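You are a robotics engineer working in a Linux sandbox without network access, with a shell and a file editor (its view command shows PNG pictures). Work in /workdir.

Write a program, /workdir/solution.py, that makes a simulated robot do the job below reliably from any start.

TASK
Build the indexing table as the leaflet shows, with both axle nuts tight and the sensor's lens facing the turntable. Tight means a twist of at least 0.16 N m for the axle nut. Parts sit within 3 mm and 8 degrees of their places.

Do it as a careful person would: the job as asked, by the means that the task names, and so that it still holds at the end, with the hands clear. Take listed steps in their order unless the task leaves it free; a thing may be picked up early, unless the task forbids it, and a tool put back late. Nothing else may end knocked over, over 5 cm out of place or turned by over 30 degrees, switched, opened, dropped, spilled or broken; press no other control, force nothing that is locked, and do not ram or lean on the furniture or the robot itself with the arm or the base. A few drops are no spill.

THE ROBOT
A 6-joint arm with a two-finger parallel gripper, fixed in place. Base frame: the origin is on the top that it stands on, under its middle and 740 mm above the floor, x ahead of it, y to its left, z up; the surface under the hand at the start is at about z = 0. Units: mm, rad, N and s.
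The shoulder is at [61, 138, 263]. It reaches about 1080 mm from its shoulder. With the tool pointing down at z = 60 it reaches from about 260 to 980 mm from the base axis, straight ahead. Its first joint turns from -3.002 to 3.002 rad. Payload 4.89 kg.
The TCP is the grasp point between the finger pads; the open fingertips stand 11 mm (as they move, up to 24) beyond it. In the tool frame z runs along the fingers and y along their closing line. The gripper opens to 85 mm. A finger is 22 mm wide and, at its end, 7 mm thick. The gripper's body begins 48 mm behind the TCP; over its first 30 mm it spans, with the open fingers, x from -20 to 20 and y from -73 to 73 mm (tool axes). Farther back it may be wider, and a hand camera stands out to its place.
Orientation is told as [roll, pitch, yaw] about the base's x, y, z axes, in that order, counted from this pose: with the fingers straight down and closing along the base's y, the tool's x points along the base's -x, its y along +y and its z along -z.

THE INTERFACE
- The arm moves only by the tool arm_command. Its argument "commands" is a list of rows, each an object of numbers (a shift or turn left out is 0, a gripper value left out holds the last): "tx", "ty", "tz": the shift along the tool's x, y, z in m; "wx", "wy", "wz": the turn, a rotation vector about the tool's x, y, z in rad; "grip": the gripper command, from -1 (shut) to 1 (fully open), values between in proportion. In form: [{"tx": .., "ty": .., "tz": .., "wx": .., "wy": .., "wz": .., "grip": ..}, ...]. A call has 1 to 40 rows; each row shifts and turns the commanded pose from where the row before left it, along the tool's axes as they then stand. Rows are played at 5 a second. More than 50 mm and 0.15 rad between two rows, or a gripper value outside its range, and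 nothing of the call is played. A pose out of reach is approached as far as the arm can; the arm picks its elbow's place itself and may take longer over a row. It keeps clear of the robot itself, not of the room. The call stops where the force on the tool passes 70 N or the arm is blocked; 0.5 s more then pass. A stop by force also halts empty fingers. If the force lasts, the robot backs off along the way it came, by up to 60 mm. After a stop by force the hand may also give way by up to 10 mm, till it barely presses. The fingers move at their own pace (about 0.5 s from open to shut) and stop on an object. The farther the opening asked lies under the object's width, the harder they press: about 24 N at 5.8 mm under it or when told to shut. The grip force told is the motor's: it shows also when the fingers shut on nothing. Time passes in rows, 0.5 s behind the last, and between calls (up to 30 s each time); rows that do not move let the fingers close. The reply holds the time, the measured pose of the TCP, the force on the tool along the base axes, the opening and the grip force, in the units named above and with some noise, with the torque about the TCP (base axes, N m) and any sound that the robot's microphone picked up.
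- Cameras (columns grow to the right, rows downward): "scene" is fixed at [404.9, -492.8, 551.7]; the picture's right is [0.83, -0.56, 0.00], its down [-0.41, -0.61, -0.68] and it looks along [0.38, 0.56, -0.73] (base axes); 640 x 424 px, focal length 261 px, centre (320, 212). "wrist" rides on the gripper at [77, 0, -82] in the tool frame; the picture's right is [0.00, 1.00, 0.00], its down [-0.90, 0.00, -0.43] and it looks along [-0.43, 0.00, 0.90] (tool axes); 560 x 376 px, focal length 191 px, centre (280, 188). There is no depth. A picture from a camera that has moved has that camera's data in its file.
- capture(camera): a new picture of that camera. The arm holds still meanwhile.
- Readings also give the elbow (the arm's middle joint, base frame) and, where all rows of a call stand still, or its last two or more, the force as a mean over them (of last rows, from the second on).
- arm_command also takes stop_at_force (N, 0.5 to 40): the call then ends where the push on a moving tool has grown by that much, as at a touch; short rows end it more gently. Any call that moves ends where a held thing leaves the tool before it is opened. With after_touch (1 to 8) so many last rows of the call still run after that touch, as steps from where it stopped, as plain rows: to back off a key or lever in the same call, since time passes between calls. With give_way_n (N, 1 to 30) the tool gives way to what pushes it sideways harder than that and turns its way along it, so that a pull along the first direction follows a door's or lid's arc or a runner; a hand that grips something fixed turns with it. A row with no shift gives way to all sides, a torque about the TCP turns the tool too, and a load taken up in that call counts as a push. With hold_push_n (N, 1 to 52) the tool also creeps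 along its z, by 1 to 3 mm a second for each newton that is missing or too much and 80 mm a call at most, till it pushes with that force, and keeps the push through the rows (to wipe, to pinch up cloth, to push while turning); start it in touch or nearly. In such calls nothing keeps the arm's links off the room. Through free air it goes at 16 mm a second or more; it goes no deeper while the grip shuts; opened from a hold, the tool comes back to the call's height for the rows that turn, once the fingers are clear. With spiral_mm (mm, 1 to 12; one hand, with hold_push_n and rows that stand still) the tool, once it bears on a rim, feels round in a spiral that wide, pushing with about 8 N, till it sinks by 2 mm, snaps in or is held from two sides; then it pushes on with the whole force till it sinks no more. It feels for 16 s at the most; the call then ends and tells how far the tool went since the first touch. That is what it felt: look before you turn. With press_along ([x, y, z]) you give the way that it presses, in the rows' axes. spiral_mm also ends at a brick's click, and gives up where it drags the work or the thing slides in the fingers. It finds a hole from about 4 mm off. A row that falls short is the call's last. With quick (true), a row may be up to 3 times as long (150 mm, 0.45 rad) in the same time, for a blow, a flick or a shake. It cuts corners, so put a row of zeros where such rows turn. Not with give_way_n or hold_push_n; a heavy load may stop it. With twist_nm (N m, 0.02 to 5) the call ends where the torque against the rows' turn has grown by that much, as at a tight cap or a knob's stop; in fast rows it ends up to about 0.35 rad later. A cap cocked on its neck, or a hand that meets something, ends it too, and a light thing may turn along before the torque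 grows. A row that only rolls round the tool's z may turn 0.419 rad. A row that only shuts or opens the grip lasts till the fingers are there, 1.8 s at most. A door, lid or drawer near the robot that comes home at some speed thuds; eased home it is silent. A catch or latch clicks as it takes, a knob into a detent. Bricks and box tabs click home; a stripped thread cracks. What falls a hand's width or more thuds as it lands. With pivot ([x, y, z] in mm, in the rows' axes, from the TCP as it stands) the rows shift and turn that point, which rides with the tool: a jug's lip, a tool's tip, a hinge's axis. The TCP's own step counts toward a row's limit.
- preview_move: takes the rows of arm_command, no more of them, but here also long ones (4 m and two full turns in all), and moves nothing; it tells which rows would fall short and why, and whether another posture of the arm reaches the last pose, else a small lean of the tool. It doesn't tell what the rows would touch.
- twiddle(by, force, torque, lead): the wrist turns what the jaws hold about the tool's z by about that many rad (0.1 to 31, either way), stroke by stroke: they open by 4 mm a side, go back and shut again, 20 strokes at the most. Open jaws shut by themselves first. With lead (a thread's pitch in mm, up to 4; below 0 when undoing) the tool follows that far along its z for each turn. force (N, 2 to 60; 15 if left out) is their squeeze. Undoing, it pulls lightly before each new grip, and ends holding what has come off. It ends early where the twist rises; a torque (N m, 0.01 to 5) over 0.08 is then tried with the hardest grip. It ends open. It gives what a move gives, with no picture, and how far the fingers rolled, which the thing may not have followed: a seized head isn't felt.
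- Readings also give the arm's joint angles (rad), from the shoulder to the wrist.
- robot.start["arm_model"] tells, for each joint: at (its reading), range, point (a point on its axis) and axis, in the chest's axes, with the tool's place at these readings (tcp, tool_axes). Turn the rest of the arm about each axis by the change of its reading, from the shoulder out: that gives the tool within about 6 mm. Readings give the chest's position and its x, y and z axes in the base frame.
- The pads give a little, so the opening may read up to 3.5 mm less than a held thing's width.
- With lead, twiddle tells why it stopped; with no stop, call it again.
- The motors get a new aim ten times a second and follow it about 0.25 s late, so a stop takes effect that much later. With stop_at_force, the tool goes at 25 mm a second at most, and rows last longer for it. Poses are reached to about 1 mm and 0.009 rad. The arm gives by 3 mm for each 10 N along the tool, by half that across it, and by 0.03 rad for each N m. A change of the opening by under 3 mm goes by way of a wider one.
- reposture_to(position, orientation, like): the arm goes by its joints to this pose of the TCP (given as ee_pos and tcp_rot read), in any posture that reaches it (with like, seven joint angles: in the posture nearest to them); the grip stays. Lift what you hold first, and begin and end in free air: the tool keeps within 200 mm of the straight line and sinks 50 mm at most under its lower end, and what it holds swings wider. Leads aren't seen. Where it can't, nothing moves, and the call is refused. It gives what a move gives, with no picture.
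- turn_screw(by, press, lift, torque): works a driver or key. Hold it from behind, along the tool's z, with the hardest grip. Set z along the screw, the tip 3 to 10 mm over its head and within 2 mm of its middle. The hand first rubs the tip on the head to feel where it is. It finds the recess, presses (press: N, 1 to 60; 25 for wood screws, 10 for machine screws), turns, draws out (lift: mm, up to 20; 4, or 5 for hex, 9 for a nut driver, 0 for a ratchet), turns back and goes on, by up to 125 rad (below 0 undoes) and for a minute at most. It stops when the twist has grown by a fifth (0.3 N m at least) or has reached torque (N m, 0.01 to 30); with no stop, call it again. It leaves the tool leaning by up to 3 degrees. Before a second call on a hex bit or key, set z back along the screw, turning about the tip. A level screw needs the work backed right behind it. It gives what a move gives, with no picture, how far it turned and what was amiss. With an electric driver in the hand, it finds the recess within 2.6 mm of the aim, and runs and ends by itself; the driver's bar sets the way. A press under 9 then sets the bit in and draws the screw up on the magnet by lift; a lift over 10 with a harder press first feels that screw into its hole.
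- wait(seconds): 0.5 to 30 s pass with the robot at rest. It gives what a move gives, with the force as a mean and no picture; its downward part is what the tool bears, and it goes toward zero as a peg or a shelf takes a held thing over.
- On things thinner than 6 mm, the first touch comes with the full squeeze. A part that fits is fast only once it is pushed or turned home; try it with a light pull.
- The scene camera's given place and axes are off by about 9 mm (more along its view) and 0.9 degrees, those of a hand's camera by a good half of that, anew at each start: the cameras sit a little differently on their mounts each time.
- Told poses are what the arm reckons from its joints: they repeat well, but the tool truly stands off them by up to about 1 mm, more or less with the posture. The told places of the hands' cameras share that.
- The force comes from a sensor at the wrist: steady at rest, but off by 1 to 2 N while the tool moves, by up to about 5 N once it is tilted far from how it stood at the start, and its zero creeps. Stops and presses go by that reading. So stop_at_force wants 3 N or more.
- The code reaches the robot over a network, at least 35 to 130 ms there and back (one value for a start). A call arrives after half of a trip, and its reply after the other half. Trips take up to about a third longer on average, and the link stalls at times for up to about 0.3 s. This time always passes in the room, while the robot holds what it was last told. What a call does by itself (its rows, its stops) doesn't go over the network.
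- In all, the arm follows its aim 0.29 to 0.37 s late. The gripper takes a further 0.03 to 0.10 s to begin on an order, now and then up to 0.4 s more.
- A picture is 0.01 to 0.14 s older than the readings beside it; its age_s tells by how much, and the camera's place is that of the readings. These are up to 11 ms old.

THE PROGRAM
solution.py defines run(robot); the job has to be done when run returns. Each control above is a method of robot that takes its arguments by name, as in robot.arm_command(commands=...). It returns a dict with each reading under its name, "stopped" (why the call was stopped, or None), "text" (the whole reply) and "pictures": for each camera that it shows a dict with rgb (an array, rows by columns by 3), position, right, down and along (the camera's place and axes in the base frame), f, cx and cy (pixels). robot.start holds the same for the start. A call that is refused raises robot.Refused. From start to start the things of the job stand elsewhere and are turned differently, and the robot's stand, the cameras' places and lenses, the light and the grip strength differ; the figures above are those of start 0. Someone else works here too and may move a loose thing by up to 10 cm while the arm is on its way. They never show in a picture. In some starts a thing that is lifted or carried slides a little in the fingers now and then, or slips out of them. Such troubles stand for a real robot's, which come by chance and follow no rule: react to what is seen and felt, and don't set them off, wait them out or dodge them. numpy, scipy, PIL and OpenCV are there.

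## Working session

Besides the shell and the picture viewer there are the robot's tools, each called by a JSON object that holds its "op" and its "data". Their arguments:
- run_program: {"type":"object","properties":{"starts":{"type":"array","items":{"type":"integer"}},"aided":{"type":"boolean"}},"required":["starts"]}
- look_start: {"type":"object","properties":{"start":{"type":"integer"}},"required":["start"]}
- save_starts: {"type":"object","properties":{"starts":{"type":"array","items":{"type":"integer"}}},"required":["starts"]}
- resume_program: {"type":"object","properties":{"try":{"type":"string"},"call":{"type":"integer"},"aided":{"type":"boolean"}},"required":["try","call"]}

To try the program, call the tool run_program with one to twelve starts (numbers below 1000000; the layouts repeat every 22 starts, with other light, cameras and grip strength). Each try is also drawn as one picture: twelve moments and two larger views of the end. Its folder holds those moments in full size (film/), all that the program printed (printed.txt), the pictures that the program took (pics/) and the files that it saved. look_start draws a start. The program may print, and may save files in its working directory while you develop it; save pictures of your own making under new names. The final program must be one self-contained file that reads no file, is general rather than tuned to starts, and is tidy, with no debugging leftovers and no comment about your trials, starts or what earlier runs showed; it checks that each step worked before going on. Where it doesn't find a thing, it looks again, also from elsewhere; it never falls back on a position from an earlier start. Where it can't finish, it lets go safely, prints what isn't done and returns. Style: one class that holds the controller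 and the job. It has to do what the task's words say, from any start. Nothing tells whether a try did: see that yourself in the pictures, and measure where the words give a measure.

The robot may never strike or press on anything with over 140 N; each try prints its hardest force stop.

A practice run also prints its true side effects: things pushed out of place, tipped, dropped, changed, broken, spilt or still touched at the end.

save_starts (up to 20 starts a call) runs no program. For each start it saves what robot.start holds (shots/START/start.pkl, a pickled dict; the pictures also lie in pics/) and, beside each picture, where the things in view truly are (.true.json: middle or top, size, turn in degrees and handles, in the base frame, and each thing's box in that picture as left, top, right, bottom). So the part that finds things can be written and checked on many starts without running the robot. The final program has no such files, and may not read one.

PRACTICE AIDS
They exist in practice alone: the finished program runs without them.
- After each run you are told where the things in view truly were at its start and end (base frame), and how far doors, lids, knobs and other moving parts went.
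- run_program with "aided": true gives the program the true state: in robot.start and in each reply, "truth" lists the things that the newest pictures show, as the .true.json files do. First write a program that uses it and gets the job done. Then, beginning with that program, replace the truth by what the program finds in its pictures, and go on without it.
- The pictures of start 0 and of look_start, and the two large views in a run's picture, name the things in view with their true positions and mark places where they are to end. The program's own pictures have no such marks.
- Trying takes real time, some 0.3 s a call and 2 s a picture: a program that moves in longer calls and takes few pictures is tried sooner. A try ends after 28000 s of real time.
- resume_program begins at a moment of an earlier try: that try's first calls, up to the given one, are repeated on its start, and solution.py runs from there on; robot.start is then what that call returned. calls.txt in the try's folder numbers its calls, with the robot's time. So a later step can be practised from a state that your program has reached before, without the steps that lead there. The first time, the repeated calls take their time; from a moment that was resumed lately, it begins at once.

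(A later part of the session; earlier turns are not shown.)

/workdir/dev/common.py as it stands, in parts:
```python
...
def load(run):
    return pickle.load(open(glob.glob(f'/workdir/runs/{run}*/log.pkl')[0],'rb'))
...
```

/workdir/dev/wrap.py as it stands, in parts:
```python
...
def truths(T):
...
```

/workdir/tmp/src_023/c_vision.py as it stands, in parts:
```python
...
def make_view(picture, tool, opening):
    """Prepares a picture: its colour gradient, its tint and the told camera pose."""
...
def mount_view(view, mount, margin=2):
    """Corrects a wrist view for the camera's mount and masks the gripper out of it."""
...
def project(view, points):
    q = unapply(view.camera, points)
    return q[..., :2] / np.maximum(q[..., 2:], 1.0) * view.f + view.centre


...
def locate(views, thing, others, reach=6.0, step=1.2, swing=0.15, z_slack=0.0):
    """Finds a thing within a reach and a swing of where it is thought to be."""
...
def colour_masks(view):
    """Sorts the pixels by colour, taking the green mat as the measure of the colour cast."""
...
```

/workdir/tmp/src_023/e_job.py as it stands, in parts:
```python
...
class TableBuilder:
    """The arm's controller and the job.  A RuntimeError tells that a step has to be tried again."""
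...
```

```bash
cd /workdir && cat src/b_shapes.py src/d_planning.py src/d_stray.py
```

```text
# ---------------------------------------------------------------- part models
# A footprint is a function (x, y) -> signed distance, negative inside.

def disc(radius, cx=0.0, cy=0.0):
    return lambda x, y: np.hypot(x - cx, y - cy) - radius


def box(half_x, half_y, cx=0.0, cy=0.0):
    return lambda x, y: np.maximum(abs(x - cx) - half_x, abs(y - cy) - half_y)


def cut(body, hole):
    return lambda x, y: np.maximum(body(x, y), -hole(x, y))


def fourfold(shape):
    return lambda x, y: shape(np.maximum(abs(x), abs(y)), np.minimum(abs(x), abs(y)))


def slot(x, y):
    return np.maximum(abs(x - y) / 2 ** 0.5 - 3.7, 25.0 - (x + y) / 2 ** 0.5)


def crank(x, y):
    return np.maximum(abs(y) - 20.0 + 0.15 * x, abs(x - 47.0) - 28.0)


def lobes(x, y):
    phase = abs(np.arctan2(y, x) * 8 / np.pi % 1 - 0.5)
    return np.hypot(x, y) - 19.3 - 3.4 * phase


def arrow(x, y):
    head = np.maximum(-x, (abs(y) + 0.8 * (x - 8.0)) / 1.28)
    return np.minimum(head, box(4.5, 2.2, -2.5)(x, y))


def outward(shape, xy):
    x, y = xy.T
    slope = np.c_[shape(x + 0.01, y) - shape(x - 0.01, y), shape(x, y + 0.01) - shape(x, y - 0.01)]
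    return slope / (np.linalg.norm(slope, axis=1, keepdims=True) + 1e-12)


def at_height(xy, z):
    return np.c_[xy, np.full(len(xy), z)]


def prism(shape, low, high, bevel=0.0, weight=1.0, from_above=True):
    """An upright solid, with points and outward normals along its outline.

    weight tells how much its edges count, and from_above whether they do while the part stands.
    """
    cell = 0.25
    xs, ys = np.arange(-135, 135, cell), np.arange(-80, 80, cell)
    inside = (shape(*np.meshgrid(xs, ys)) < 0).astype(np.uint8)
    points = []
    for loop in cv2.findContours(inside, cv2.RETR_LIST, cv2.CHAIN_APPROX_NONE)[0]:
        count = int(5 * (len(loop) * cell) ** 0.5)
        pixels = loop[np.linspace(0, len(loop), count, endpoint=False).astype(int), 0]
        points.append(np.c_[xs[pixels[:, 0]], ys[pixels[:, 1]]])
    xy = np.vstack(points)
    for _ in range(3):
        xy = xy - outward(shape, xy) * shape(*xy.T)[:, None]
    normal = outward(shape, xy)
    along = 0.8 * normal[:, ::-1] * [-1, 1]
    smooth = np.maximum(abs(shape(*(xy + along).T)), abs(shape(*(xy - along).T))) < 0.13
    return Record(shape=shape, low=low, high=high, bevel=bevel, weight=weight, from_above=from_above,
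                  rims=np.vstack([at_height(xy, low), at_height(xy, high)]),
                  xy=xy[smooth], normal=normal[smooth], tangent=at_height(along[smooth] / 0.8, 0))


MODELS = {
    "base": [prism(box(130, 70), 0, 12, 1.5), prism(box(43.15, 7.15, -75, -58), 12.4, 12.4),
             prism(box(10, 10, -112), 12, 62, 1.1), prism(box(6, 6, -112), 62, 78, 1.2),
             prism(disc(5, -10), 12, 77, 0.5, 0), prism(disc(4, -10), 77, 89, 0.9, 0.3),
             prism(disc(5, 90), 12, 71, 0.5, 0), prism(disc(4, 90), 71, 83, 0.9, 0.3)],
    "long spacer": [prism(cut(disc(10.9), disc(5.3)), 0, 17)],
    "short spacer": [prism(cut(disc(10.9), disc(5.3)), 0, 10)],
    "drive wheel": [prism(cut(disc(56), disc(73, 100)), 6, 16), prism(crank, 0, 6, 0, 0.5), prism(disc(20), 0, 6, 0, 0),
                    prism(disc(16), 16, 34, 1.0, 0.2), prism(box(10, 10), 34, 47, 1.5, 0.3),
                    prism(disc(5.1), 47, 47), prism(disc(3.3, 70.7), 6, 17, 0, 0)],
    "star wheel": [prism(fourfold(cut(cut(disc(71), disc(56.6, 100)), slot)), 0, 8),
                   prism(disc(19), 8, 27, 1.0, 0.2), prism(box(11, 11), 27, 46, 1.5, 0.3),
                   prism(disc(5.1), 46, 46)],
    "hand wheel": [prism(cut(lobes, box(10.2, 10.2)), 0, 14)],
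    "turntable": [prism(cut(disc(75), disc(19)), 0, 6), prism(cut(disc(21), box(11.2, 11.2)), 0, 20),
                  prism(fourfold(disc(4, 50)), 6, 13, 0.8, 0.3)],
    "nut": [prism(disc(14.2), 4, 14, 0.9), prism(cut(disc(9.5), disc(4.2)), 0, 4), prism(disc(4.2), 14, 14)],
    "nest": [prism(cut(disc(23.55), disc(20.55)), 0, 16), prism(disc(22), -0.3, 7, 0, 0),
             prism(disc(4.1), 7, 7, 0, 0.6), prism(disc(4.1), -0.3, -0.3, 0, 0.6)],
    "sensor": [prism(box(12, 12), 19.3, 28, 1.0), prism(arrow, 28.4, 28.4), prism(box(6.2, 6.2), 0, 0),
               prism(box(12, 12), 0, 17.3, from_above=False), prism(box(2, 6, 14), 14, 26, 0, 0.2, from_above=False)],
}


def traits(count, colour, inner, outer, period, width=0.0, grip_low=0.0):
    """How a part is told (its colour at the inner radius, bare mat at the outer one), after
    what turn it looks the same (0: round), and how wide and how far down it is gripped."""
    return Record(count=count, colour=colour, inner=inner, outer=outer, period=period,
                  width=width, grip_low=grip_low)


FULL, QUARTER = 2 * np.pi, np.pi / 2
PARTS = {
    "base": traits(1, "slate", 58, 158, FULL),
    "long spacer": traits(1, "yellow", 8, 19, 0, 22, 8.5),
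    "short spacer": traits(1, "red", 8, 19, 0, 22, 3.0),
    "drive wheel": traits(1, "orange", 50, 66, FULL, 32, 19.0),
    "star wheel": traits(1, "grey", 38, 77, QUARTER, 38, 11.0),
    "hand wheel": traits(1, "blue", 17, 28, QUARTER, 42, 2.5),
    "turntable": traits(1, "grey", 69, 82, QUARTER, 42, 8.0),
    "nut": traits(2, "grey", 10, 22, 0, 28.5, 3.0),
    "nest": traits(4, "grey", 20, 31, 0, 48, 3.0),
    "sensor": traits(1, "yellow", 10, 24, FULL, 24, 12.0),
}

REVERSIBLE = ("long spacer", "short spacer", "hand wheel")


# -------------------------------------------------------- reach and clearance

DOWN = np.diag([-1.0, 1.0, -1.0])
SHOULDER = np.array([60.0, 0.0, 263.0])  # on the first joint's axis
UPPER_ARM, FOREARM, SIDE_OFFSET, WRIST_LINK, HAND = 425.0, 392.0, 134.0, 100.0, 242.0
HANDY_LEAN = 0.75
ROBOT_STAND = [Record(shape=box(151, 130), low=67, high=101), Record(shape=disc(112), low=0, high=260)]


def tool_pose(position, yaw, lean=0.0, roll=0.0):
    return frame(position, Rotation.from_euler("xyz", [roll, lean, yaw]).as_matrix() @ DOWN)


def raised(pose, height):
    return placed(0, 0, height) @ pose


def lean_of(pose):
    return np.arccos(min(-pose[2, 2], 1.0))


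def backed_off(grasp, distance):
    """A pose from which the open fingers slide down along what they are to grip; aslant if they lean far."""
    way = [0, 0, 1] - grasp[2, 1] * grasp[:3, 1] - (lean_of(grasp) > HANDY_LEAN) * grasp[:3, 2]
    return placed(*distance * unit(way)) @ grasp


def polar(point):
    """Bearing and distance from the first joint."""
    x, y = point[:2] - SHOULDER[:2]
    return np.arctan2(y, x), np.hypot(x, y)


def from_polar(bearing, distance, height):
    return np.r_[SHOULDER[:2] + distance * turn_z(bearing)[:2, 0], height]


def posture(pose):
    """How the arm stands at a tool pose: its heading, its last joint's roll, and whether it gets there."""
    wrist = pose[:3, 3] - HAND * pose[:3, 2]
    bearing, distance = polar(wrist)
    heading = bearing - np.arcsin(min(SIDE_OFFSET / distance, 1.0))
    ahead, left, _ = turn_z(heading).T
    link = np.cross(pose[:3, 2], left)
    link /= np.linalg.norm(link)
    joint = wrist - WRIST_LINK * link - SHOULDER
    span = np.hypot(joint @ ahead, joint[2])
    fold = np.arccos(np.clip((UPPER_ARM ** 2 + span ** 2 - FOREARM ** 2) / (2 * UPPER_ARM * span), -1, 1))
    upper_lean = np.arctan2(joint @ ahead, joint[2]) - fold
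    balls = hand_balls(55)
    room = (distance_to(apply(pose, balls[:, :3]), ROBOT_STAND) - balls[:, 3]).min()
    return Record(heading=heading, roll=np.arctan2(link @ pose[:3, 1], -link @ pose[:3, 0]),
                  lowest=min(wrist[2], joint[2] + SHOULDER[2]),
                  reached=distance > 300 and span < 803 and upper_lean > -0.15 and room > 6)


def reachable(pose):
    arm = posture(pose)
    return arm.reached and abs(arm.roll) < 2.75 and arm.lowest > 115


def coordinates(pose):
    """Bearing, distance, height, yaw, lean and roll; the yaw is unwound like the last joint."""
    roll, lean, yaw = Rotation.from_matrix(pose[:3, :3] @ DOWN).as_euler("xyz")
    heading = posture(pose).heading
    return np.r_[polar(pose[:3, 3]), pose[2, 3], heading + wrap(yaw - heading), lean, roll]


def within_reach(values):
    """The pose with these coordinates, shifted out or in as far as the arm needs."""
    bearing, distance, height, *angles = values
    for shift in np.arange(0, 300, 4) * (1 if distance < 600 else -1):
        pose = tool_pose(from_polar(bearing, distance + shift, height), *angles)
        if posture(pose).reached:
            return pose
    raise RuntimeError("a pose is out of reach")


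def sweep(start, end):
    """Poses on the way between two sets of coordinates, round the robot's body."""
    change = end - start
    length = np.linalg.norm(change[:3] * [max(start[1], end[1]), 1, 1])
    count = int(np.ceil(max(length / 42, np.linalg.norm(change[3:]) / 0.14)))
    return [within_reach(start + change * (index + 1) / count) for index in range(count)]


def turned_over(kind, pose, turn=(np.pi, 0, 0)):
    """A part's pose after a turn about its own middle."""
    return pose @ motion_about(np.array([0, 0, height_of(kind) / 2]), np.r_[0, 0, 0, turn])


def grasp_pose(kind, pose, yaw, lean):
    """The tool pose that grips a part with the fingers' lowest corner just past its axis."""
    part, side = PARTS[kind], 1 if lean >= 0 else -1
    past = side * np.interp(abs(lean), (0, 0.36, 0.7, 1.1), (11, 4.5, 4.5, 2))
    corner = turn_z(yaw) @ [past, 0, part.grip_low]
    return pose @ tool_pose(corner, yaw, lean) @ placed(side * 11, 0, -tip_reach(part.width))


def grasps(thing, table_z):
    """The ways to grip a part; for one that is upside down, those that leave room for a quarter turn."""
    kind, pose, leans = thing.kind, thing.pose, np.arange(-6, 20) * 0.06
    if pose[2, 2] < -0.4:
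        pose, leans = turned_over(kind, pose), [-0.5]
    yaws = np.arange(4) * QUARTER if kind == "sensor" else np.arctan2(pose[2, 1], pose[2, 0]) + np.arange(32) * FULL / 32
    tips = np.array([(x, y * (PARTS[kind].width / 2 + 7), tip_reach(PARTS[kind].width)) for x in (-11, 11) for y in (-1, 1)])
    poses = (grasp_pose(kind, pose, yaw, lean) for yaw in yaws for lean in leans)
    return [pose for pose in poses
            if apply(pose, tips)[:, 2].min() > table_z + 1 and reachable(pose) and reachable(backed_off(pose, 12))]


@lru_cache
def hand_balls(opening):
    """The gripper and its camera as balls: x, y, z in the tool frame and radius."""
    half, tip = opening / 2, tip_reach(opening)
    limb = [(8, half + 3.5, tip - 3.5, 3.5), (7, half + 8, tip - 18, 7), (7, half + 10, tip - 34, 8),
            (11, half + 21, tip - 50, 10), (11, half + 21, tip - 75, 10)]
    balls = [(across * x, side * y, z, radius) for x, y, z, radius in limb
             for across in (-1, 0, 1) for side in (-1, 1)]
    balls += [(0, 0, z, 45) for z in range(-110, -280, -40)]
    return np.array(balls + [(80, 0, -92, 32), (45, 0, -110, 25)])


def distance_to(points, solids):
    return np.min([np.maximum(solid.shape(points[..., 0], points[..., 1]),
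                              np.maximum(solid.low - points[..., 2], points[..., 2] - solid.high))
                   for solid in solids], axis=0)


def clearance(points, things):
    """How far the points are from the things and from the robot's stand."""
    apart = [distance_to(unapply(thing.pose, points), MODELS[thing.kind]) for thing in things]
    return np.min(apart + [distance_to(points, ROBOT_STAND)], axis=0)


# ----------------------------------------------------- parts that have fallen

def evidence(view, kind, known, border):
    """For each pixel: 1 if it looks like a missing part, 0 if that cannot be told, -1 if it does not."""
    masks, colour = colour_masks(view), PARTS[kind].colour
    alike = masks[colour]
    if colour == "grey":
        shade = view.brightness / np.median(view.brightness[masks["mat"]])
        alike = alike & (shade < 0.8) | masks["slate"] & (shade < 0.5) if kind == "nest" else alike & (shade > 0.6)
    unexplained = cv2.fillPoly(np.zeros_like(view.clear), [project(view, border).astype(np.int32)], 1)
    for thing in known:
        if thing.kind == kind or kind != "nest" and PARTS[thing.kind].colour in (colour, "slate"):
            for solid in MODELS[thing.kind][thing.kind == "base":]:
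                pixels = project(view, apply(thing.pose, solid.rims)).round().astype(np.int32)
                cv2.fillConvexPoly(unexplained, cv2.convexHull(pixels), 0)
    return (np.where(alike, cv2.erode(unexplained, np.ones((5, 5))), -1.0) * view.clear).astype(np.float32)


def fallen_spots(views, clue_of, kind, lost_at):
    """The places where a patch of a missing part's colour and size lies unexplained; likeliest first."""
    plan = bench_map(views, lost_at, 750, masks=lambda view: {kind: np.maximum(clue_of(view), 0)})
    size = PARTS[kind].inner / plan.cell
    score = cv2.GaussianBlur(plan.shares[kind], (0, 0), 0.7 * size)
    score -= 0.7 * cv2.GaussianBlur(plan.shares[kind], (0, 0), 2 * size)
    found = peaks(plan, score, 8, PARTS[kind].outer + 20, 0.04)
    return [spot for spot, _ in sorted(found, key=lambda peak: np.hypot(*(peak[0] - lost_at)) / 250 - np.log(peak[1]))]


def edge_field(view):
    """Each pixel's edge as a vector at twice its normal's angle, so that blurring keeps lines and drops grain."""
    gx, gy = view.gradient
    field = np.dstack([(gx * gx - gy * gy).sum(axis=2), 2 * (gx * gy).sum(axis=2)])
    return field * view.clear[..., None] / (np.linalg.norm(field, axis=2, keepdims=True) + 3 * FAINT ** 2)


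def tumble(views, clues, kind, spot):
    """Lets poses of every attitude climb towards a part's colour and edges; gives the best ones."""
    def scores(axes, places, maps):
        points, tangents = rows[:, :3] @ axes.transpose(0, 2, 1) + places[:, None], rows[:, 3:] @ axes.transpose(0, 2, 1)
        total = 0.1 * np.minimum(points[..., 2].min(axis=1) + 3, 0) - (np.hypot(*(places - spot).T[:2]) > 45)
        for view, field in zip(views, maps):
            pixels, normals = image_normals(view, points, tangents)
            (colour, cos, sin), (x, y) = sample(field, pixels).T, normals.T
            total += (colour + cos * (x * x - y * y) + sin * 2 * x * y).mean(axis=0)
        return total

    chance, middle, count = np.random.default_rng(0), height_of(kind) / 2, 1200
    rows = np.vstack([np.c_[at_height(solid.xy, z - middle), solid.tangent]
                      for solid in MODELS[kind] if solid.weight for z in {solid.low, solid.high}])
    rows = chance.permutation(rows)[:100]
    angles = np.c_[chance.uniform(0, FULL, count), chance.integers(3, size=count) * QUARTER, chance.uniform(0, FULL, count)]
    axes = Rotation.from_euler("zyz", angles).as_matrix()
    places = spot + chance.uniform((-30, -30, 5), (30, 30, 70), (count, 3))
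    fields = [np.dstack([cv2.dilate(clue, np.ones((3, 3))), edge_field(view)]) for view, clue in zip(views, clues)]
    for blur in np.geomspace(PARTS[kind].outer / 7, 1, 4):
        maps = [cv2.GaussianBlur(field, (0, 0), blur) * np.float32([0.5, blur ** 0.5, blur ** 0.5]) for field in fields]
        best = scores(axes, places, maps)
        for _ in range(50):
            steps = chance.normal(0, 2 * blur, (len(best), 6)) * chance.random((len(best), 6)) ** 2
            new_axes = Rotation.from_rotvec(steps[:, 3:] / PARTS[kind].outer).as_matrix() @ axes
            new_places = places + steps[:, :3] * [1, 1, 2]
            score = scores(new_axes, new_places, maps)
            better = score > best
            axes[better], places[better], best[better] = new_axes[better], new_places[better], score[better]
        keep = np.argsort(-best)[:len(best) // 3]
        axes, places = axes[keep], places[keep]
    return [frame(*pose) @ placed(0, 0, -middle) for pose in zip(places, axes)]


def laid_flat(kind, pose, level):
    """The pose that a part takes as it drops onto its nearest face."""
    axis = pose[:3, abs(pose[2, :3]).argmax()]
    turn = unit(np.cross(axis, [0, 0, axis[2]])) * np.arccos(min(abs(axis[2]), 1.0))
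    pose = turned_over(kind, pose, turn @ pose[:3, :3])
    return raised(pose, level - apply(pose, rims_of(kind))[:, 2].min())


def standing_poses(views, kind, spot, built):
    """Where a part may stand near a spot, either way up: on the table or level with a built part's top."""
    for level in {spot[2]} | {round(thing.pose[2, 3] + MODELS[thing.kind][0].high) for thing in built}:
        for pose in (placed(*spot[:2], level), turned_over(kind, placed(*spot[:2], level))):
            yield search(views, [Record(kind=kind, pose=pose)], [], 30, 1.5)[0] @ pose


def locate_fallen(views, clues, kind, spot, built):
    """Finds a part that rests in any attitude near a spot of the table; flat on the table is the likeliest."""
    def fits(pose):
        flat = laid_flat(kind, pose, spot[2])
        yield fit(views, [Record(kind=kind, pose=flat)], built, (5, 5, 0.2, 0, 0, 0.2), about=placed(*flat[:3, 3])), 0.1
        free = fit(views, [Record(kind=kind, pose=pose)], built, (5, 5, 5, 0.2, 0.2, 0.2))
        rims = apply(free.pose, rims_of(kind))
        air = min(clearance(rims, built).min(), rims[:, 2].min() - spot[2])
        yield free, np.interp(air, (-11, -1, 2, 10), (-0.8, 0, 0, -0.08))

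    def best_fit(poses):
        return max((each for pose in poses for each in fits(pose)),
                   key=lambda each: each[0].seen ** 0.5 * (each[0].quality + each[1] - 0.3))[0]

    part = PARTS[kind]
    pose = best_fit([*tumble(views, clues, kind, spot), *standing_poses(views, kind, spot, built)]).pose
    pose = best_fit(turned_over(kind, pose, turn) for turn in Rotation.create_group("O").as_rotvec()).pose
    if kind in REVERSIBLE and pose[:3, 2] @ (SHOULDER + [0, 0, 1500] - pose[:3, 3]) < 0:
        pose = turned_over(kind, pose)
    return best_fit(pose @ placed(0, 0, 0, turn) for turn in np.arange(0, part.period + 0.01, 5 / part.outer))
```

```bash
cd /workdir && cat src/c_vision.py
```

```text
# ------------------------------------------------------------------- geometry

def wrap(angle, period=2 * np.pi):
    return (angle + period / 2) % period - period / 2


def unit(vectors):
    return vectors / (np.linalg.norm(vectors, axis=-1, keepdims=True) + 1e-12)


def turn_z(angle):
    c, s = np.cos(angle), np.sin(angle)
    return np.array([[c, -s, 0.0], [s, c, 0.0], [0.0, 0.0, 1.0]])


def frame(position, axes):
    pose = np.eye(4)
    pose[:3, :3], pose[:3, 3] = axes, position
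    return pose


def placed(x, y, z, yaw=0.0):
    return frame([x, y, z], turn_z(yaw))


def yaw_of(pose):
    return np.arctan2(pose[1, 0], pose[0, 0])


def motion_about(pivot, step):
    """The rigid motion that turns by step[3:] about the pivot and shifts by step[:3]."""
    axes = Rotation.from_rotvec(step[3:]).as_matrix()
    return frame(pivot + step[:3] - axes @ pivot, axes)


def spin(pose, angle):
    """The motion that turns a pose about the upright line through it."""
    return motion_about(pose[:3, 3], np.r_[np.zeros(5), angle])


def upright(pose):
    return pose[2, 2] > np.cos(0.04)


def moved(thing, motion):
    return Record(kind=thing.kind, pose=motion @ thing.pose)


def gap(pose, other):
    return np.hypot(*(pose[:2, 3] - other[:2, 3]))


def apply(pose, points):
    return points @ pose[:3, :3].T + pose[:3, 3]


def unapply(pose, points):
    return (points - pose[:3, 3]) @ pose[:3, :3]


# --------------------------------------------------------------------- vision

FAINT = 2.5  # the gradient below which an edge is lost in the grain


def tip_reach(opening):
    """How far the fingertips stand beyond the TCP."""
    return np.sqrt(57.0 ** 2 - (opening / 2 - 5.0) ** 2) - 32.7


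def make_view(picture, tool, opening):
    """Prepares a picture: its colour gradient, its tint and the told camera pose."""
    rgb = picture["rgb"].astype(np.float32)
    lifted = 80 * (rgb / 110) ** 1.4
    grey = lifted.mean(axis=2, keepdims=True)
    vivid = cv2.GaussianBlur(grey + 2.5 * (lifted - grey), (0, 0), 0.65)
    logs = np.log(cv2.GaussianBlur(rgb, (0, 0), 0.9) + 6)
    axes = Rotation.from_matrix(np.c_[picture["right"], picture["down"], picture["along"]])
    told = frame(picture["position"], axes.as_matrix())
    return Record(told=told, camera=told, tool=tool, opening=opening, f=picture["f"],
                  centre=np.array([picture["cx"], picture["cy"]]) - 0.5,
                  gradient=[cv2.Scharr(vivid, -1, *order) / 32 for order in ((1, 0), (0, 1))],
                  tint=logs[..., [1, 1]] - logs[..., [0, 2]], brightness=rgb[..., 1],
                  glare=rgb.min(axis=2) > 220, clear=np.ones(rgb.shape[:2], np.uint8))


def mount_view(view, mount, margin=2):
    """Corrects a wrist view for the camera's mount and masks the gripper out of it."""
    view.camera = view.told @ mount
    half, tip = view.opening / 2, tip_reach(view.opening)
    finger = [(half, tip), (half + 7, tip), (half + 15, tip - 20), (half + 17, tip - 38), (half, tip - 38)]
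    knuckle = [(half + 3, tip - 37), (half + 31, tip - 44), (half + 31, -75), (7, -75)]
    palm = [(0, -48), (30, -48), (30, -75), (0, -75)]
    view.clear[:] = 1
    for profile, depth in ((finger, 11), (knuckle, 19), (palm, 20)):
        for side in (1, -1):
            corners = np.array([(x, side * y, z) for y, z in profile for x in (-depth, depth)])
            pixels = project(view, apply(view.tool, corners)).round().astype(np.int32)
            cv2.fillConvexPoly(view.clear, cv2.convexHull(pixels), 0)
    view.clear = cv2.erode(view.clear, np.ones((2 * margin + 1,) * 2), borderValue=0)
    return view


def project(view, points):
    q = unapply(view.camera, points)
    return q[..., :2] / np.maximum(q[..., 2:], 1.0) * view.f + view.centre


def sample(image, pixels, order=cv2.INTER_LINEAR):
    """The image's values at a two-dimensional array of pixel places; 0 outside."""
    pixels = np.clip(pixels, -9, 9999).astype(np.float32)
    return cv2.remap(image, pixels[..., 0], pixels[..., 1], order)


def height_of(kind):
    return max(solid.high for solid in MODELS[kind])


def rims_of(kind):
    return np.vstack([solid.rims for solid in MODELS[kind] if solid.high > solid.low])


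def hidden(points, eye, thing):
    """Which of the points the thing hides from the eye."""
    points = unapply(thing.pose, points)
    rays = unit(unapply(thing.pose, eye) - points)
    nearest = -(points * rays).sum(axis=1)
    chord = np.sqrt(np.maximum((PARTS[thing.kind].outer + 14) ** 2 + nearest ** 2 - (points ** 2).sum(axis=1), 0))
    covered = np.zeros(len(points), bool)
    for solid in MODELS[thing.kind] if chord.any() else []:
        ends = ([[solid.low], [solid.high - solid.bevel]] - points[:, 2]) / (rays[:, 2] + 1e-12)
        enter = np.maximum(ends.min(axis=0), np.maximum(nearest - chord, 0.1))
        leave = np.minimum(ends.max(axis=0), nearest + chord)
        through = np.flatnonzero((leave > enter) & ~covered)
        if len(through):
            run = np.linspace(enter[through], leave[through], 4 + int(np.median((leave - enter)[through]) / 3))
            x, y, _ = np.moveaxis(points[through] + run[..., None] * rays[through], 2, 0)
            covered[through] = (solid.shape(x, y) < np.minimum(0.08 * run - 0.05, 1.0)).any(axis=0)
    return covered


def solid_edges(solid, eye, standing):
    """Rows of point, tangent and weight for the edges that a solid turns to the eye.

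    Rounded edges count little from the near side; so do the foot and the flanks of what is standing.
    """
    facing = ((eye[:2] - solid.xy) * solid.normal).sum(axis=1) / np.linalg.norm(eye - [0, 0, solid.high])
    near_trust = 0.1 if solid.bevel else 0.6 if solid.high > solid.low else 1.0
    for z, face_seen in ((solid.high, eye[2] > solid.high), (solid.low, eye[2] < solid.low)):
        if face_seen:
            rim, trust = solid.xy - solid.bevel * solid.normal, np.where(facing > -0.1, near_trust, 1.0)
        else:
            rim, trust = solid.xy, (facing * (solid.high - solid.low) > 1.5) * (0.1 if standing else 1.0)
        yield np.c_[at_height(rim, z), solid.tangent, solid.weight * trust][trust > 0]
    if solid.high > solid.low and not standing:
        sight = (solid.rims[:, :2] - eye[:2]) @ [1, 1j]
        bearings = np.angle(sight / sight.mean())
        for x, y, _ in solid.rims[[bearings.argmin(), bearings.argmax()]]:
            yield [(x, y, z, 0, 0, 1, solid.weight) for z in np.arange(solid.low + 1.5, solid.high - 1, 1.5)]


def visible_edges(view, thing, others=()):
    """Points, tangents and weights of the edges of a thing that the view can see."""
    eye, standing = unapply(thing.pose, view.camera[:3, 3]), abs(thing.pose[2, 2]) > 0.8
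    solids = [solid for solid in MODELS[thing.kind] if solid.weight and (solid.from_above or thing.pose[2, 2] < 0.8)]
    rows = np.vstack([edge for solid in solids for edge in solid_edges(solid, eye, standing)])
    points = apply(thing.pose, rows[:, :3])
    shadowed = points[:, 2] < points[:, 2].min() + (0 if standing else 7)
    keep = (sample(view.clear, project(view, points)[None], cv2.INTER_NEAREST)[0] > 0) & ~shadowed
    for blocker in [thing] + [other for other in others if other is not thing]:
        if keep.any():
            keep[keep] = ~hidden(points[keep], view.camera[:3, 3], blocker)
    return Record(points=points[keep], tangents=rows[keep, 3:6] @ thing.pose[:3, :3].T,
                  weights=rows[keep, 6])


def image_normals(view, points, tangents):
    pixels = project(view, points)
    along = unit(project(view, points + 0.1 * tangents) - pixels)
    return pixels, along[..., ::-1] * [1, -1]


def match_edges(view, edges, spread):
    """For each edge point: its normal, the distance to the picture's edge and that edge's strength."""
    pixels, normals = image_normals(view, edges.points, edges.tangents)
    steps = np.arange(-2.5 * spread - 0.5, 2.5 * spread + 0.6, 0.25)
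    line = pixels[:, None] + steps[:, None] * normals[:, None]
    gx, gy = (sample(g, line, cv2.INTER_CUBIC) for g in view.gradient)
    nx, ny = normals[:, :1, None], normals[:, 1:, None]
    strength = np.linalg.norm(gx * nx + gy * ny, axis=2)
    askew = np.linalg.norm(gx * ny - gy * nx, axis=2)[:, 1:-1]
    left, mid, right = strength[:, :-2], strength[:, 1:-1], strength[:, 2:]
    crests = (mid >= left) & (mid > right) & (askew < 0.6 * mid)
    merit = crests * np.sqrt(mid) * np.exp(-0.5 * (steps[1:-1] / spread) ** 2)
    best = np.arange(len(pixels)), merit.argmax(axis=1)
    bend = np.minimum(left[best] - 2 * mid[best] + right[best], -1e-6)
    shift = np.clip(0.5 * (left[best] - right[best]) / bend, -0.5, 0.5)
    return normals, steps[1:-1][best[1]] + 0.25 * shift, mid[best] * crests[best]


def edge_equations(view, thing, others, pivot, spread):
    """Linear equations that pull a thing's edges onto the picture's.

    Their unknowns are the thing's shift and turn (base axes, about the
    pivot), then the camera's shift and turn (its own axes).
    """
    edges = visible_edges(view, thing, others)
    if len(edges.points) < 5:
        return None
    normals, miss, strength = match_edges(view, edges, spread)
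    q = unapply(view.camera, edges.points)
    pull = np.c_[normals, -(normals * q[:, :2]).sum(axis=1) / q[:, 2]] * view.f / q[:, 2:]
    pull_base = pull @ view.camera[:3, :3].T
    slopes = np.c_[pull_base, np.cross(edges.points - pivot, pull_base),
                   -pull, np.cross(pull, q)]
    clarity = strength ** 2 / (strength ** 2 + FAINT ** 2)
    weights = edges.weights * clarity / (1 + (miss / (0.4 * spread)) ** 2)
    agreement = edges.weights * (strength > FAINT) * (abs(miss) < 0.7)
    return Record(slopes=slopes, miss=miss, weights=weights, seen=edges.weights.sum(), agreed=agreement.sum())


def fit(views, group, others, slack, start=None, about=None, spreads=(2.0, 1.3, 0.9, 0.8, 0.8)):
    """The rigid motion that lays a group of things onto the pictures, and how well it does.

    slack tells how far each of the six coordinates may well be off, in the frame `about`.
    """
    result = Record(motion=np.eye(4) if start is None else start, quality=0.0, seen=0.0)
    about = result.motion @ (group[0].pose if about is None else about)
    to_base = np.kron(np.eye(2), about[:3, :3])
    stiffness = 1 / np.maximum(slack, 1e-6) ** 2
    total = np.zeros(6)
    for spread in spreads:
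        things = [moved(thing, result.motion) for thing in group]
        found = [edge_equations(view, thing, things + list(others), about[:3, 3], spread)
                 for view in views for thing in things]
        found = [each for each in found if each]
        if not found:
            break
        slopes = np.vstack([each.slopes[:, :6] for each in found]) @ to_base
        weighted = slopes.T * np.concatenate([each.weights for each in found])
        miss = np.concatenate([each.miss for each in found])
        step = np.linalg.solve(weighted @ slopes + np.diag(stiffness), weighted @ miss - stiffness * total)
        total += step
        result.motion = motion_about(about[:3, 3], to_base @ step) @ result.motion
        result.seen = sum(each.seen for each in found)
        result.quality = sum(each.agreed for each in found) / (result.seen + 3)
    result.pose = result.motion @ group[0].pose
    return result


def search(views, group, others, reach, step, turns=(0.0,)):
    """The level motions, out of a grid, that lay the group on the strongest edges; best first."""
    line = np.arange(-reach, reach + step / 2, step)
    shifts = np.array([(x, y, 0.0) for x in line for y in line])
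    ranking = []
    for turn in turns:
        things = [moved(thing, spin(group[0].pose, turn)) for thing in group]
        score, seen = np.zeros(len(shifts)), 3.0
        for view in views:
            for thing in things:
                edges = visible_edges(view, thing, things + list(others))
                if len(edges.points) < 5:
                    continue
                normals = image_normals(view, edges.points, edges.tangents)[1].astype(np.float32)
                pixels = project(view, edges.points + shifts[:, None])
                gx, gy = (sample(g, pixels) for g in view.gradient)
                across = np.linalg.norm(gx * normals[:, :1] + gy * normals[:, 1:], axis=2)
                askew = np.linalg.norm(gx * normals[:, 1:] - gy * normals[:, :1], axis=2)
                merit = np.sqrt(np.clip(across - askew, 0, 40)) * sample(view.clear, pixels, cv2.INTER_NEAREST)
                score += merit @ edges.weights
                seen += edges.weights.sum()
        ranking.append((score.max() / seen, placed(*shifts[score.argmax()]) @ spin(group[0].pose, turn)))
    return [motion for _, motion in sorted(ranking, key=lambda entry: -entry[0])]


def locate(views, thing, others, reach=6.0, step=1.2, swing=0.15, z_slack=0.0):
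    """Finds a thing within a reach and a swing of where it is thought to be."""
    part = PARTS[thing.kind]
    turn_step = min(3 * step / part.outer, 0.15)
    count = round(min(swing, part.period / 2) / turn_step)
    starts = search(views, [thing], others, reach, step, turn_step * np.arange(-count, count + 1))
    slack = (9, 9, z_slack, 0, 0, 1 if part.period else 0)
    level = placed(*thing.pose[:3, 3])
    return max((fit(views, [thing], others, slack, start, level) for start in starts[:3]), key=lambda f: f.quality)


def locate_held(view, thing):
    """Finds a part in the fingers: it may have slid down, and a wheel may have swung about their closing line."""
    part = PARTS[thing.kind]
    pads = placed(*apply(thing.pose, np.array([0, 0, part.grip_low + 5])), yaw_of(view.tool))
    wheel = part.outer > 50
    slack = ((1, 1, 3, 0.005, 0.1) if wheel else (0.2, 1, 3, 0, 0.002)) + (0.1 if part.period else 0,)
    starts = [motion_about(pads[:3, 3], np.r_[0, 0, -slide, swing * pads[:3, 1]])
              for slide in np.arange(0, 14, 1.5) for swing in (np.arange(-5, 6) * 0.08 if wheel else [0])]
    return max((fit([view], [thing], [], slack, start, pads) for start in starts),
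               key=lambda f: f.quality - 0.01 * np.linalg.norm(f.pose[:3, 3] - thing.pose[:3, 3]))


def calibrate(views, things, mount, spreads):
    """Fits the camera's mount together with the poses of things that stand on one level, which it updates."""
    for spread in spreads:
        normal = np.diag(np.r_[[0.01] * 3, [3000.0] * 3, 0.1, [0.01, 0.01, 10.0] * len(things)])
        pull = np.zeros(len(normal))
        for view in views:
            mount_view(view, mount)
            for index, thing in enumerate(things):
                found = gap(thing.pose, view.camera) < 260 and edge_equations(
                    view, thing, things, thing.pose[:3, 3], spread)
                if found:
                    slots = np.r_[0:7, 7 + 3 * index:10 + 3 * index]
                    slopes = found.slopes[:, np.r_[6:12, 2, 0, 1, 5]]
                    normal[np.ix_(slots, slots)] += slopes.T * found.weights @ slopes
                    pull[slots] += slopes.T * found.weights @ found.miss
        step = np.linalg.solve(normal, pull)
        mount = mount @ motion_about(np.zeros(3), step[:6])
        for thing, (x, y, yaw) in zip(things, step[7:].reshape(-1, 3)):
            thing.pose = motion_about(thing.pose[:3, 3], np.r_[x, y, step[6], 0, 0, yaw]) @ thing.pose
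    for view in views:
        mount_view(view, mount)
    return mount


def colour_masks(view):
    """Sorts the pixels by colour, taking the green mat as the measure of the colour cast."""
    red, blue = view.tint[..., 0], view.tint[..., 1]
    mat = np.array([0.16, 0.13])
    greenish = view.tint[(view.brightness > 60) & (view.clear > 0) & (red > 0.06) & (blue > 0.03)]
    for window in (0.12, 0.06, 0.04):
        near = greenish[np.linalg.norm(greenish - mat, axis=1) < window]
        if len(near) > 500:
            mat = np.median(near, axis=0)
    is_mat = (np.hypot(red - mat[0], blue - mat[1]) < 0.085) & ~view.glare
    red, blue = np.where(view.glare, 0, [mat[0] - 0.17 - red, mat[1] - 0.08 - blue])
    return {"mat": is_mat,
            "slate": np.hypot(red + 0.04, blue - 0.085) < 0.065,
            "grey": (np.hypot(red, blue) < 0.13) & (blue - red < 0.09) & ~is_mat,
            "red": (red > 0.22) & (blue > -0.4 * red),
            "orange": (red > 0.3) & (blue < -0.4 * red) & (blue > -2.8 * red),
            "yellow": (red > -0.05) & (blue < -0.22) & (blue < -1.8 * red),
            "blue": (blue > 0.18) & (red < -0.1)}


def bench_map(views, middle, half, cell=2.0, masks=colour_masks):
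    """A plan of the bench: for each colour, its share in each cell, by the steepest views."""
    line = np.arange(-half, half, cell)
    points = np.dstack([*np.meshgrid(middle[0] + line, middle[1] + line), np.full((len(line),) * 2, 10.0)])
    shares, total = {}, 1e-9
    for view in views:
        ray = points - view.camera[:3, 3]
        length = np.linalg.norm(ray, axis=2)
        pixels = project(view, points)
        weight = (ray[..., 2] / length) ** 6 * (300 / length) ** 2 * sample(view.clear, pixels, cv2.INTER_NEAREST)
        total = total + weight
        for colour, mask in masks(view).items():
            shares[colour] = shares.get(colour, 0) + weight * sample(mask.astype(np.float32), pixels)
    return Record(corner=points[0, 0, :2], cell=cell, seen=total > 1e-4,
                  shares={colour: (share / total).astype(np.float32) for colour, share in shares.items()})


def ring_mean(plan, colour, radius):
    line = np.arange(-int(radius / plan.cell) - 2, int(radius / plan.cell) + 3) * plan.cell
    ring = (abs(np.hypot(line, line[:, None]) - radius) <= plan.cell).astype(np.float32)
    return cv2.filter2D(plan.shares[colour], -1, ring / ring.sum(), borderType=cv2.BORDER_CONSTANT)


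def peaks(plan, score, count, apart, least):
    """The places and heights of a score's highest peaks over the plan."""
    for _ in range(count):
        _, best, _, where = cv2.minMaxLoc(score)
        if best < least:
            return
        yield plan.corner + plan.cell * np.array(where), best
        cv2.circle(score, where, int(apart / plan.cell), 0, -1)


def likely_spots(plan, kind, known=()):
    """Places where an unknown patch of the part's size lies on the mat; those of its colour first."""
    part = PARTS[kind]
    score = 0.3 + 0.7 * ring_mean(plan, part.colour, part.inner)
    score *= ring_mean(plan, "mat", part.outer) - ring_mean(plan, "mat", part.inner)
    for thing in known:
        where = (thing.pose[:2, 3] - plan.corner) / plan.cell
        cv2.circle(score, where.astype(int).tolist(), int((PARTS[thing.kind].inner + 8) / plan.cell), 0, -1)
    return peaks(plan, score, part.count + 3, part.outer, 0.15)


def best_views(views, pose, count=2):
    """The views that show a place best: unhidden, near and from above."""
    def merit(view):
        around = pose[:3, 3] + [[0, 0, 10], [20, 0, 10], [-20, 0, 10], [0, 20, 10], [0, -20, 10]]
        ray = view.camera[:3, 3] - pose[:3, 3]
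        clear = sample(view.clear, project(view, around)[None], cv2.INTER_NEAREST).mean()
        return clear ** 4 * ray[2] / (ray @ ray)
    return sorted(views, key=merit, reverse=True)[:count]


def detect(views, plan, kinds, known, table_z):
    """The upright parts of these kinds that lie free on the mat, apart from the known things."""
    finds = []
    for kind in kinds:
        for spot, score in likely_spots(plan, kind, known):
            thing = Record(kind=kind, pose=placed(*spot, table_z))
            reach = 4 + PARTS[kind].outer / 9
            result = locate(best_views(views, thing.pose), thing, known, reach, reach / 5, FULL)
            if result.quality > max(0.4, 0.95 - score):
                finds.append((result.quality + score, Record(kind=kind, pose=result.pose)))
    taken = []
    for _, thing in sorted(finds, key=lambda find: -find[0]):
        room = sum(other.kind == thing.kind for other in known + taken) < PARTS[thing.kind].count
        if room and all(gap(thing.pose, other.pose) > PARTS[thing.kind].inner + PARTS[other.kind].inner
                        for other in taken):
            taken.append(thing)
    return taken


def read_plan(plan, layer, points):
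    return sample(layer, (points[..., :2] - plan.corner) / plan.cell)


def rough_base(plan):
    """The base as the slate patch shows it; it may still be the wrong way round."""
    for spot, _ in likely_spots(plan, "base"):
        cells = plan.corner + plan.cell * np.argwhere(plan.shares["slate"] > 0.5)[:, ::-1]
        for _ in range(3):
            patch = cells[np.linalg.norm(cells - spot, axis=1) < 150]
            spot = patch.mean(axis=0)
        length = np.linalg.eigh(np.cov(patch.T))[1][:, 1]
        return Record(kind="base", pose=placed(*spot, 0, np.arctan2(length[1], length[0])))
    return None


def rough_mount(views, base):
    """A first guess of the camera's shift on its mount, from where the base seems to be in each view."""
    def sighting(view, turn):
        guesses = (Record(kind="base", pose=base.pose @ placed(0, 0, z, turn)) for z in (-9, 0, 9))
        return max((locate([view], guess, [], 27, 2.25, z_slack=20) for guess in guesses), key=lambda f: f.quality)

    sightings = max(([sighting(view, turn) for view in views] for turn in (0, np.pi)),
                    key=lambda results: sum(result.quality for result in results))
    good = [(view, result.pose) for view, result in zip(views, sightings) if result.quality > 0.5]
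    if len(good) < 4:
        return None
    rows = np.vstack([np.c_[np.eye(3)[:, :2], -view.told[:3, :3]] for view, _ in good])
    seems = np.concatenate([pose[:3, 3] for _, pose in good])
    trust = np.ones(len(seems))
    for _ in range(8):
        solution = np.linalg.lstsq(rows * trust[:, None], seems * trust, rcond=None)[0]
        trust = 1 / np.hypot(1, (rows @ solution - seems) / 2)
    base.pose = placed(*solution[:2], 0, yaw_of(sum(pose for _, pose in good)))
    return placed(*solution[2:])


def mat_of(plan):
    """The mat's border, and for each cell of the plan how far inside that it lies."""
    green = cv2.morphologyEx((plan.shares["mat"] > 0.5).astype(np.uint8), cv2.MORPH_OPEN, np.ones((7, 7)))
    outline = max(cv2.findContours(green, cv2.RETR_EXTERNAL, cv2.CHAIN_APPROX_SIMPLE)[0], key=cv2.contourArea)
    inside = cv2.drawContours(np.zeros_like(green), [outline], -1, 1, -1)
    cells = cv2.distanceTransform(inside, cv2.DIST_L2, 5) - cv2.distanceTransform(1 - inside, cv2.DIST_L2, 5)
    return Record(plan=plan, border=at_height(plan.corner + plan.cell * outline[:, 0], 10), room=plan.cell * cells)
```

```bash
cd /workdir && cat dev/lighteval.py; cat dev/mk.sh; cat dev/ed.py; cat dev/sum.sh; ls dev runs; awk 'length > 120 {print FILENAME": "FNR": "length}' src/*.py; python3 -c "import pyflakes" ; cat dev/mocks.sh
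```

```text
exec(open('/workdir/dev/common.py').read())
rows={}; B=[]
for s in sorted(int(os.path.basename(d)) for d in glob.glob('/workdir/shots/*')):
    st=pickle.load(open(f'/workdir/shots/{s}/start.pkl','rb')); st.setdefault('stopped',None)
    j=TableBuilder(Record(start=st)); T=[]
    for f in glob.glob(f'/workdir/shots/{s}/pics/*.true.json'): T+=list(truths(json.load(open(f))))
    base=[t for t in T if t.kind=='base']
    B.append((s,round(float(wrap(j.bearing-polar(base[0].pose[:3,3])[0])),2) if base else None))
    for cam in('wrist','scene'):
        v=make_view(st['pictures'][cam],j.tool,j.opening)
        if cam=='wrist': mount_view(v,np.eye(4),22)
        M=colour_masks(v)
        for t in truths(json.load(open(glob.glob(f'/workdir/shots/{s}/pics/*{cam}*.true.json')[0]))):
            if np.linalg.norm(t.pose[:3,3]-v.camera[:3,3])>(600 if PARTS[t.kind].outer<50 else 900): continue
            r=locate([v],t,[],20,2,0)
            if r.quality<.55 or r.seen<20: continue
            a=np.arange(24)*FULL/24; z=MODELS[t.kind][0].high if t.kind!='nest' else 10
            P=apply(r.pose,np.c_[np.cos(a)*PARTS[t.kind].inner,np.sin(a)*PARTS[t.kind].inner,0*a+z]); px=project(v,P)[None]
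            if sample(v.clear,px,cv2.INTER_NEAREST).mean()<1: continue
            rows.setdefault(t.kind,[]).append((round(float(sample(M[PARTS[t.kind].colour].astype(np.float32),px).mean()),2),s,cam[0]))
x=[b for _,b in B if b is not None]; print('bearing',len(x),min(x),max(x),[s for s,b in B if b is None])
for k,x in rows.items(): print(k,len(x),sorted(x)[:5])
#!/bin/bash
cd /workdir; cat src/*.py dev/wrap.py "$@" > solution.py; python -c "import ast;ast.parse(open('solution.py').read())"
A,B,C,D,J=['/workdir/src/'+n+'.py' for n in('a_head','b_shapes','c_vision','d_planning','e_job')]
def sub(path,a,b):
    s=open(path).read(); assert s.count(a)==1,(a,s.count(a)); open(path,'w').write(s.replace(a,b))
def between(path,a,b,new):
    s=open(path).read(); i=s.index(a); j=s.index(b,i) if b else len(s); open(path,'w').write(s[:i]+new+s[j:])
F='/workdir/src/d_stray.py'
#!/bin/bash
for d in /workdir/runs/$1*; do echo == $d; grep -h -A22 'Traceback' $d/printed.txt | grep -v '^$\|~~\|\^\^' | tail -6; grep -h "^#\|${2:-NONE}\|Trying\|TORQUE\|REAL\|thud\|crack\|Not done\|Done" $d/printed.txt | awk '/^#/{n=$1;next}{print n,$0}' | cut -c1-170; done
dev:
ba.py
cases.py
common.py
dims.py
ed.py
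heldeval.py
lib0.py
lib1.py
lighteval.py
mk.sh
mock.py
mocks.sh
mont.py
rect.py
regress.py
resume.py
show.sh
slides.sh
spoteval.py
strayeval.py
sum.sh
surveyeval.py
wrap.py
x_drop.py
x_drop2.py
x_reach.py
x_slip.py

runs:
003_start0
004_start0
005_start0
006_start0
007_start0
008_start1
008_start2
009_start0
010_start0
011_start0
012_start1
012_start2
012_start3
012_start4
013_start1
013_start2
013_start3
013_start4
014_start10
014_start11
014_start12
014_start5
014_start6
014_start7
014_start8
014_start9
015_start0
015_start3
015_start4
015_start7
016_start13
016_start14
016_start15
016_start16
016_start17
016_start18
016_start19
016_start20
016_start21
017_start0
017_start1
017_start13
017_start15
017_start18
017_start19
017_start3
017_start4
017_start6
017_start7
018_start16
018_start21
019_start16
019_start21
020_start21
021_start22
021_start23
021_start24
021_start25
021_start26
021_start27
021_start28
021_start29
021_start30
021_start31
021_start32
022_start26
022_start33
022_start34
022_start35
022_start36
022_start37
022_start38
022_start39
023_start37
023_start40
023_start41
023_start42
023_start43
023_start44
023_start45
023_start46
src/d_planning.py: 107: 121
src/d_planning.py: 108: 125
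src/d_stray.py: 41: 121
src/d_stray.py: 53: 124
src/e_job.py: 224: 126
src/e_job.py: 243: 121
src/e_job.py: 448: 123
#!/bin/bash
cd /workdir; export OMP_NUM_THREADS=1
(python dev/mock.py $1 "${2:-dict()}" > tmp/mockA.txt 2>&1 & python dev/mock.py $3 "${4:-dict()}" > tmp/mockB.txt 2>&1; wait)
for f in tmp/mock[AB].txt; do grep -A18 Traceback $f | grep -v '^$'; grep 'Trying\|REAL\|Not done\|Done' $f; grep END $f | sed 's/END //; s/\.[0-9]*//g' | tr '\n' ' '; echo; doneTraceback (most recent call last):
  File "<string>", line 1, in <module>
    import pyflakes
ModuleNotFoundError: No module named 'pyflakes'
```

```bash
cd /workdir && cat > /tmp/ls.py <<'E'
exec(open('/workdir/dev/common.py').read())
tiles=[]
for s in (3,4,13,16):
    st=pickle.load(open(f'/workdir/shots/{s}/start.pkl','rb')); st.setdefault('stopped',None)
    j=TableBuilder(Record(start=st)); cam='wrist'
    v=make_view(st['pictures'][cam],j.tool,j.opening); mount_view(v,np.eye(4),22)
    M=colour_masks(v)
    for t in truths(json.load(open(glob.glob(f'/workdir/shots/{s}/pics/*{cam}*.true.json')[0]))):
        if t.kind!='long spacer': continue
        r=locate([v],t,[],20,2,0)
        c=project(v,r.pose[:3,3]+[0,0,17]); c0=project(v,t.pose[:3,3]+[0,0,17])
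        x,y=c0.astype(int)
        im=np.pad(st['pictures'][cam]['rgb'],((30,30),(30,30),(0,0)))[y:y+60,x:x+60]; m=np.pad(M['yellow'],30)[y:y+60,x:x+60]
        im=cv2.resize(im,None,fx=4,fy=4,interpolation=cv2.INTER_NEAREST); m=cv2.resize(m.astype(np.uint8)*255,None,fx=4,fy=4,interpolation=cv2.INTER_NEAREST)
        cv2.circle(im,tuple(((c-[x,y]+30.5)*4).astype(int).tolist()),3,(255,0,0),-1)
        tiles.append(np.vstack([im,np.dstack([m]*3)])); print(s,r.quality,c-c0)
cv2.imwrite('/workdir/tmp/ls.png',np.hstack(tiles)[...,::-1])
E
python /tmp/ls.py; cat dev/wrap.py
```

```text
3 0.6234458259325044 [ 0.78 -1.21]
4 0.9467140319715808 [-0.48 -1.6 ]
13 0.7056737588652483 [-0.26 -0.88]
16 0.9467140319715808 [-1.8  -3.06]


# ===== DEV WRAPPER
import pickle, time, traceback, sys
np.set_printoptions(suppress=True, precision=2, linewidth=200)
NAMES={'indexer base':'base','workpiece nest':'nest','axle nut':'nut','optical sensor':'sensor'}
def truths(T):
    T=T['things'] if isinstance(T,dict) else T
    for t in T or []:
        k=NAMES.get(t['name'],t['name'])
        if k not in PARTS: continue
        P=placed(*t['centre'][:2],t['foot_top_z'][0],np.radians(t['yaw']))
        if k=='drive wheel': P=P@placed(-11.4,0,0)
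        if k=='sensor': P=P@placed(-2,0,0)
        yield Record(kind=k,pose=P,tilt=t.get('tilt'))
def ps(P): return f"[{P[0,3]:.2f} {P[1,3]:.2f} {P[2,3]:.2f} y{np.degrees(yaw_of(P)):.1f} t{np.degrees(np.arccos(min(abs(P[2,2]),1))):.1f}]"
class Spy:
    def __init__(s,r):
        s.r=r; s.start=r.start; s.Refused=r.Refused; s.log=[]; s.n=0; s.last=r.start; s.job=None; s.truth=None
    def __getattr__(s,name):
        def call(**kw):
            d=getattr(s.r,name)(**kw); s.n+=1
            f=sys._getframe(1); who=[]
            while f and len(who)<4:
                if f.f_code.co_name not in('play','<listcomp>','w','<genexpr>'): who.append(f.f_code.co_name)
                f=f.f_back
            who='<'.join(who[:3])
            if name=='capture':
                pic=dict(d['pictures'][kw['camera']]); j=s.job; s.truth=d.get('truth')
                pic.update(name=who,p=j.tool[:3,3].copy(),R=j.tool[:3,:3].copy(),w=j.opening,truth=d.get('truth'),q=s.last.get('joint angles'),call=s.n,
                    state=pickle.dumps({k:v for k,v in j.__dict__.items() if k in('mount','loose','built','held','bearing','carried')}))
                print(f"#{s.n} PIC {len(s.log)} {who}"); s.log.append(pic)
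            elif name=='preview_move': print(f"#{s.n} preview",d['text'][:200])
            else:
                s.last=d
                o={k:v for k,v in kw.items() if k not in('commands','seconds')}
                print(f"#{s.n} t{d['time_s']:.0f} {who} n{len(kw.get('commands',[]))} {o or ''} p{d['ee_pos']} r{d['tcp_rot']} F{d['contact_force']} M{d['moment'][2]} w{d['grip_width']} g{d['grasp_force']}",(d['stopped'] or '')[:70])
                if name=='twiddle' or 'hold_push_n' in kw or 'twist_nm' in kw or any(w in d['text'] for w in('sound','thud','click','crack','short')): print('    TEXT',' | '.join(l for l in d['text'].split('\n') if not l.startswith(('time_s','ee_pos','tcp_rot','contact_f','grip_w','joint a','elbow','chest','grasp_f'))))
            return d
        return call
def hook(name,show):
    g=globals(); f=g[name]
    def w(*a,**k):
        r=f(*a,**k); c=sys._getframe(1).f_code.co_name
        if hasattr(TableBuilder,c) or c=='still_there': show(c,a,r)
        return r
    g[name]=w
def run(robot):
    spy=Spy(robot); job=spy.job=TableBuilder(spy); t0=time.time()
    def showfit(c,a,r):
        t=a[1][0] if isinstance(a[1],list) else a[1]
        T=[x for x in truths(spy.truth) if x.kind==t.kind]; T=T and min(T,key=lambda x:gap(x.pose,r.pose))
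        print(f"    FIT {c} {t.kind} q{r.quality:.2f} n{r.seen:.0f} {ps(r.pose)} d{r.pose[:3,3]-t.pose[:3,3]} dy{np.degrees(wrap(yaw_of(r.pose)-yaw_of(t.pose))):.1f}",T and f"TRUE {ps(T.pose)} {T.tilt}" or '')
    hook('locate',showfit); hook('fit',showfit); hook('locate_held',showfit)
    sop=TableBuilder.see_on_peg
    def see_on_peg(s,*a):
        t,h=sop(s,*a); T=[x for x in truths(spy.truth) if x.kind==t.kind]; T=T and min(T,key=lambda x:gap(x.pose,t.pose))
        print(f"    PEG {t.kind} h{h:.2f} {ps(t.pose)}",T and f"TRUE {ps(T.pose)} {T.tilt}" or ''); return t,h
    TableBuilder.see_on_peg=see_on_peg
    hook('locate_fallen',lambda c,a,r:showfit(c,[0,Record(kind=a[2],pose=placed(*a[3]))],r) or print('      axis',r.pose[:3,2]))
    hook('detect',lambda c,a,r:print('    DETECT',[(t.kind,ps(t.pose)) for t in r]))
    hook('calibrate',lambda c,a,r:print('    MOUNT',r[:3,3],Rotation.from_matrix(r[:3,:3]).as_rotvec()*100,ps(a[1][0].pose)))
    try: DEVMAIN(job) if 'DEVMAIN' in globals() else job.build()
    except Exception: print(traceback.format_exc())
    pickle.dump(spy.log,open('log.pkl','wb'))
    print('REAL',time.time()-t0,'calls',spy.n); print('\n'*3000)
```

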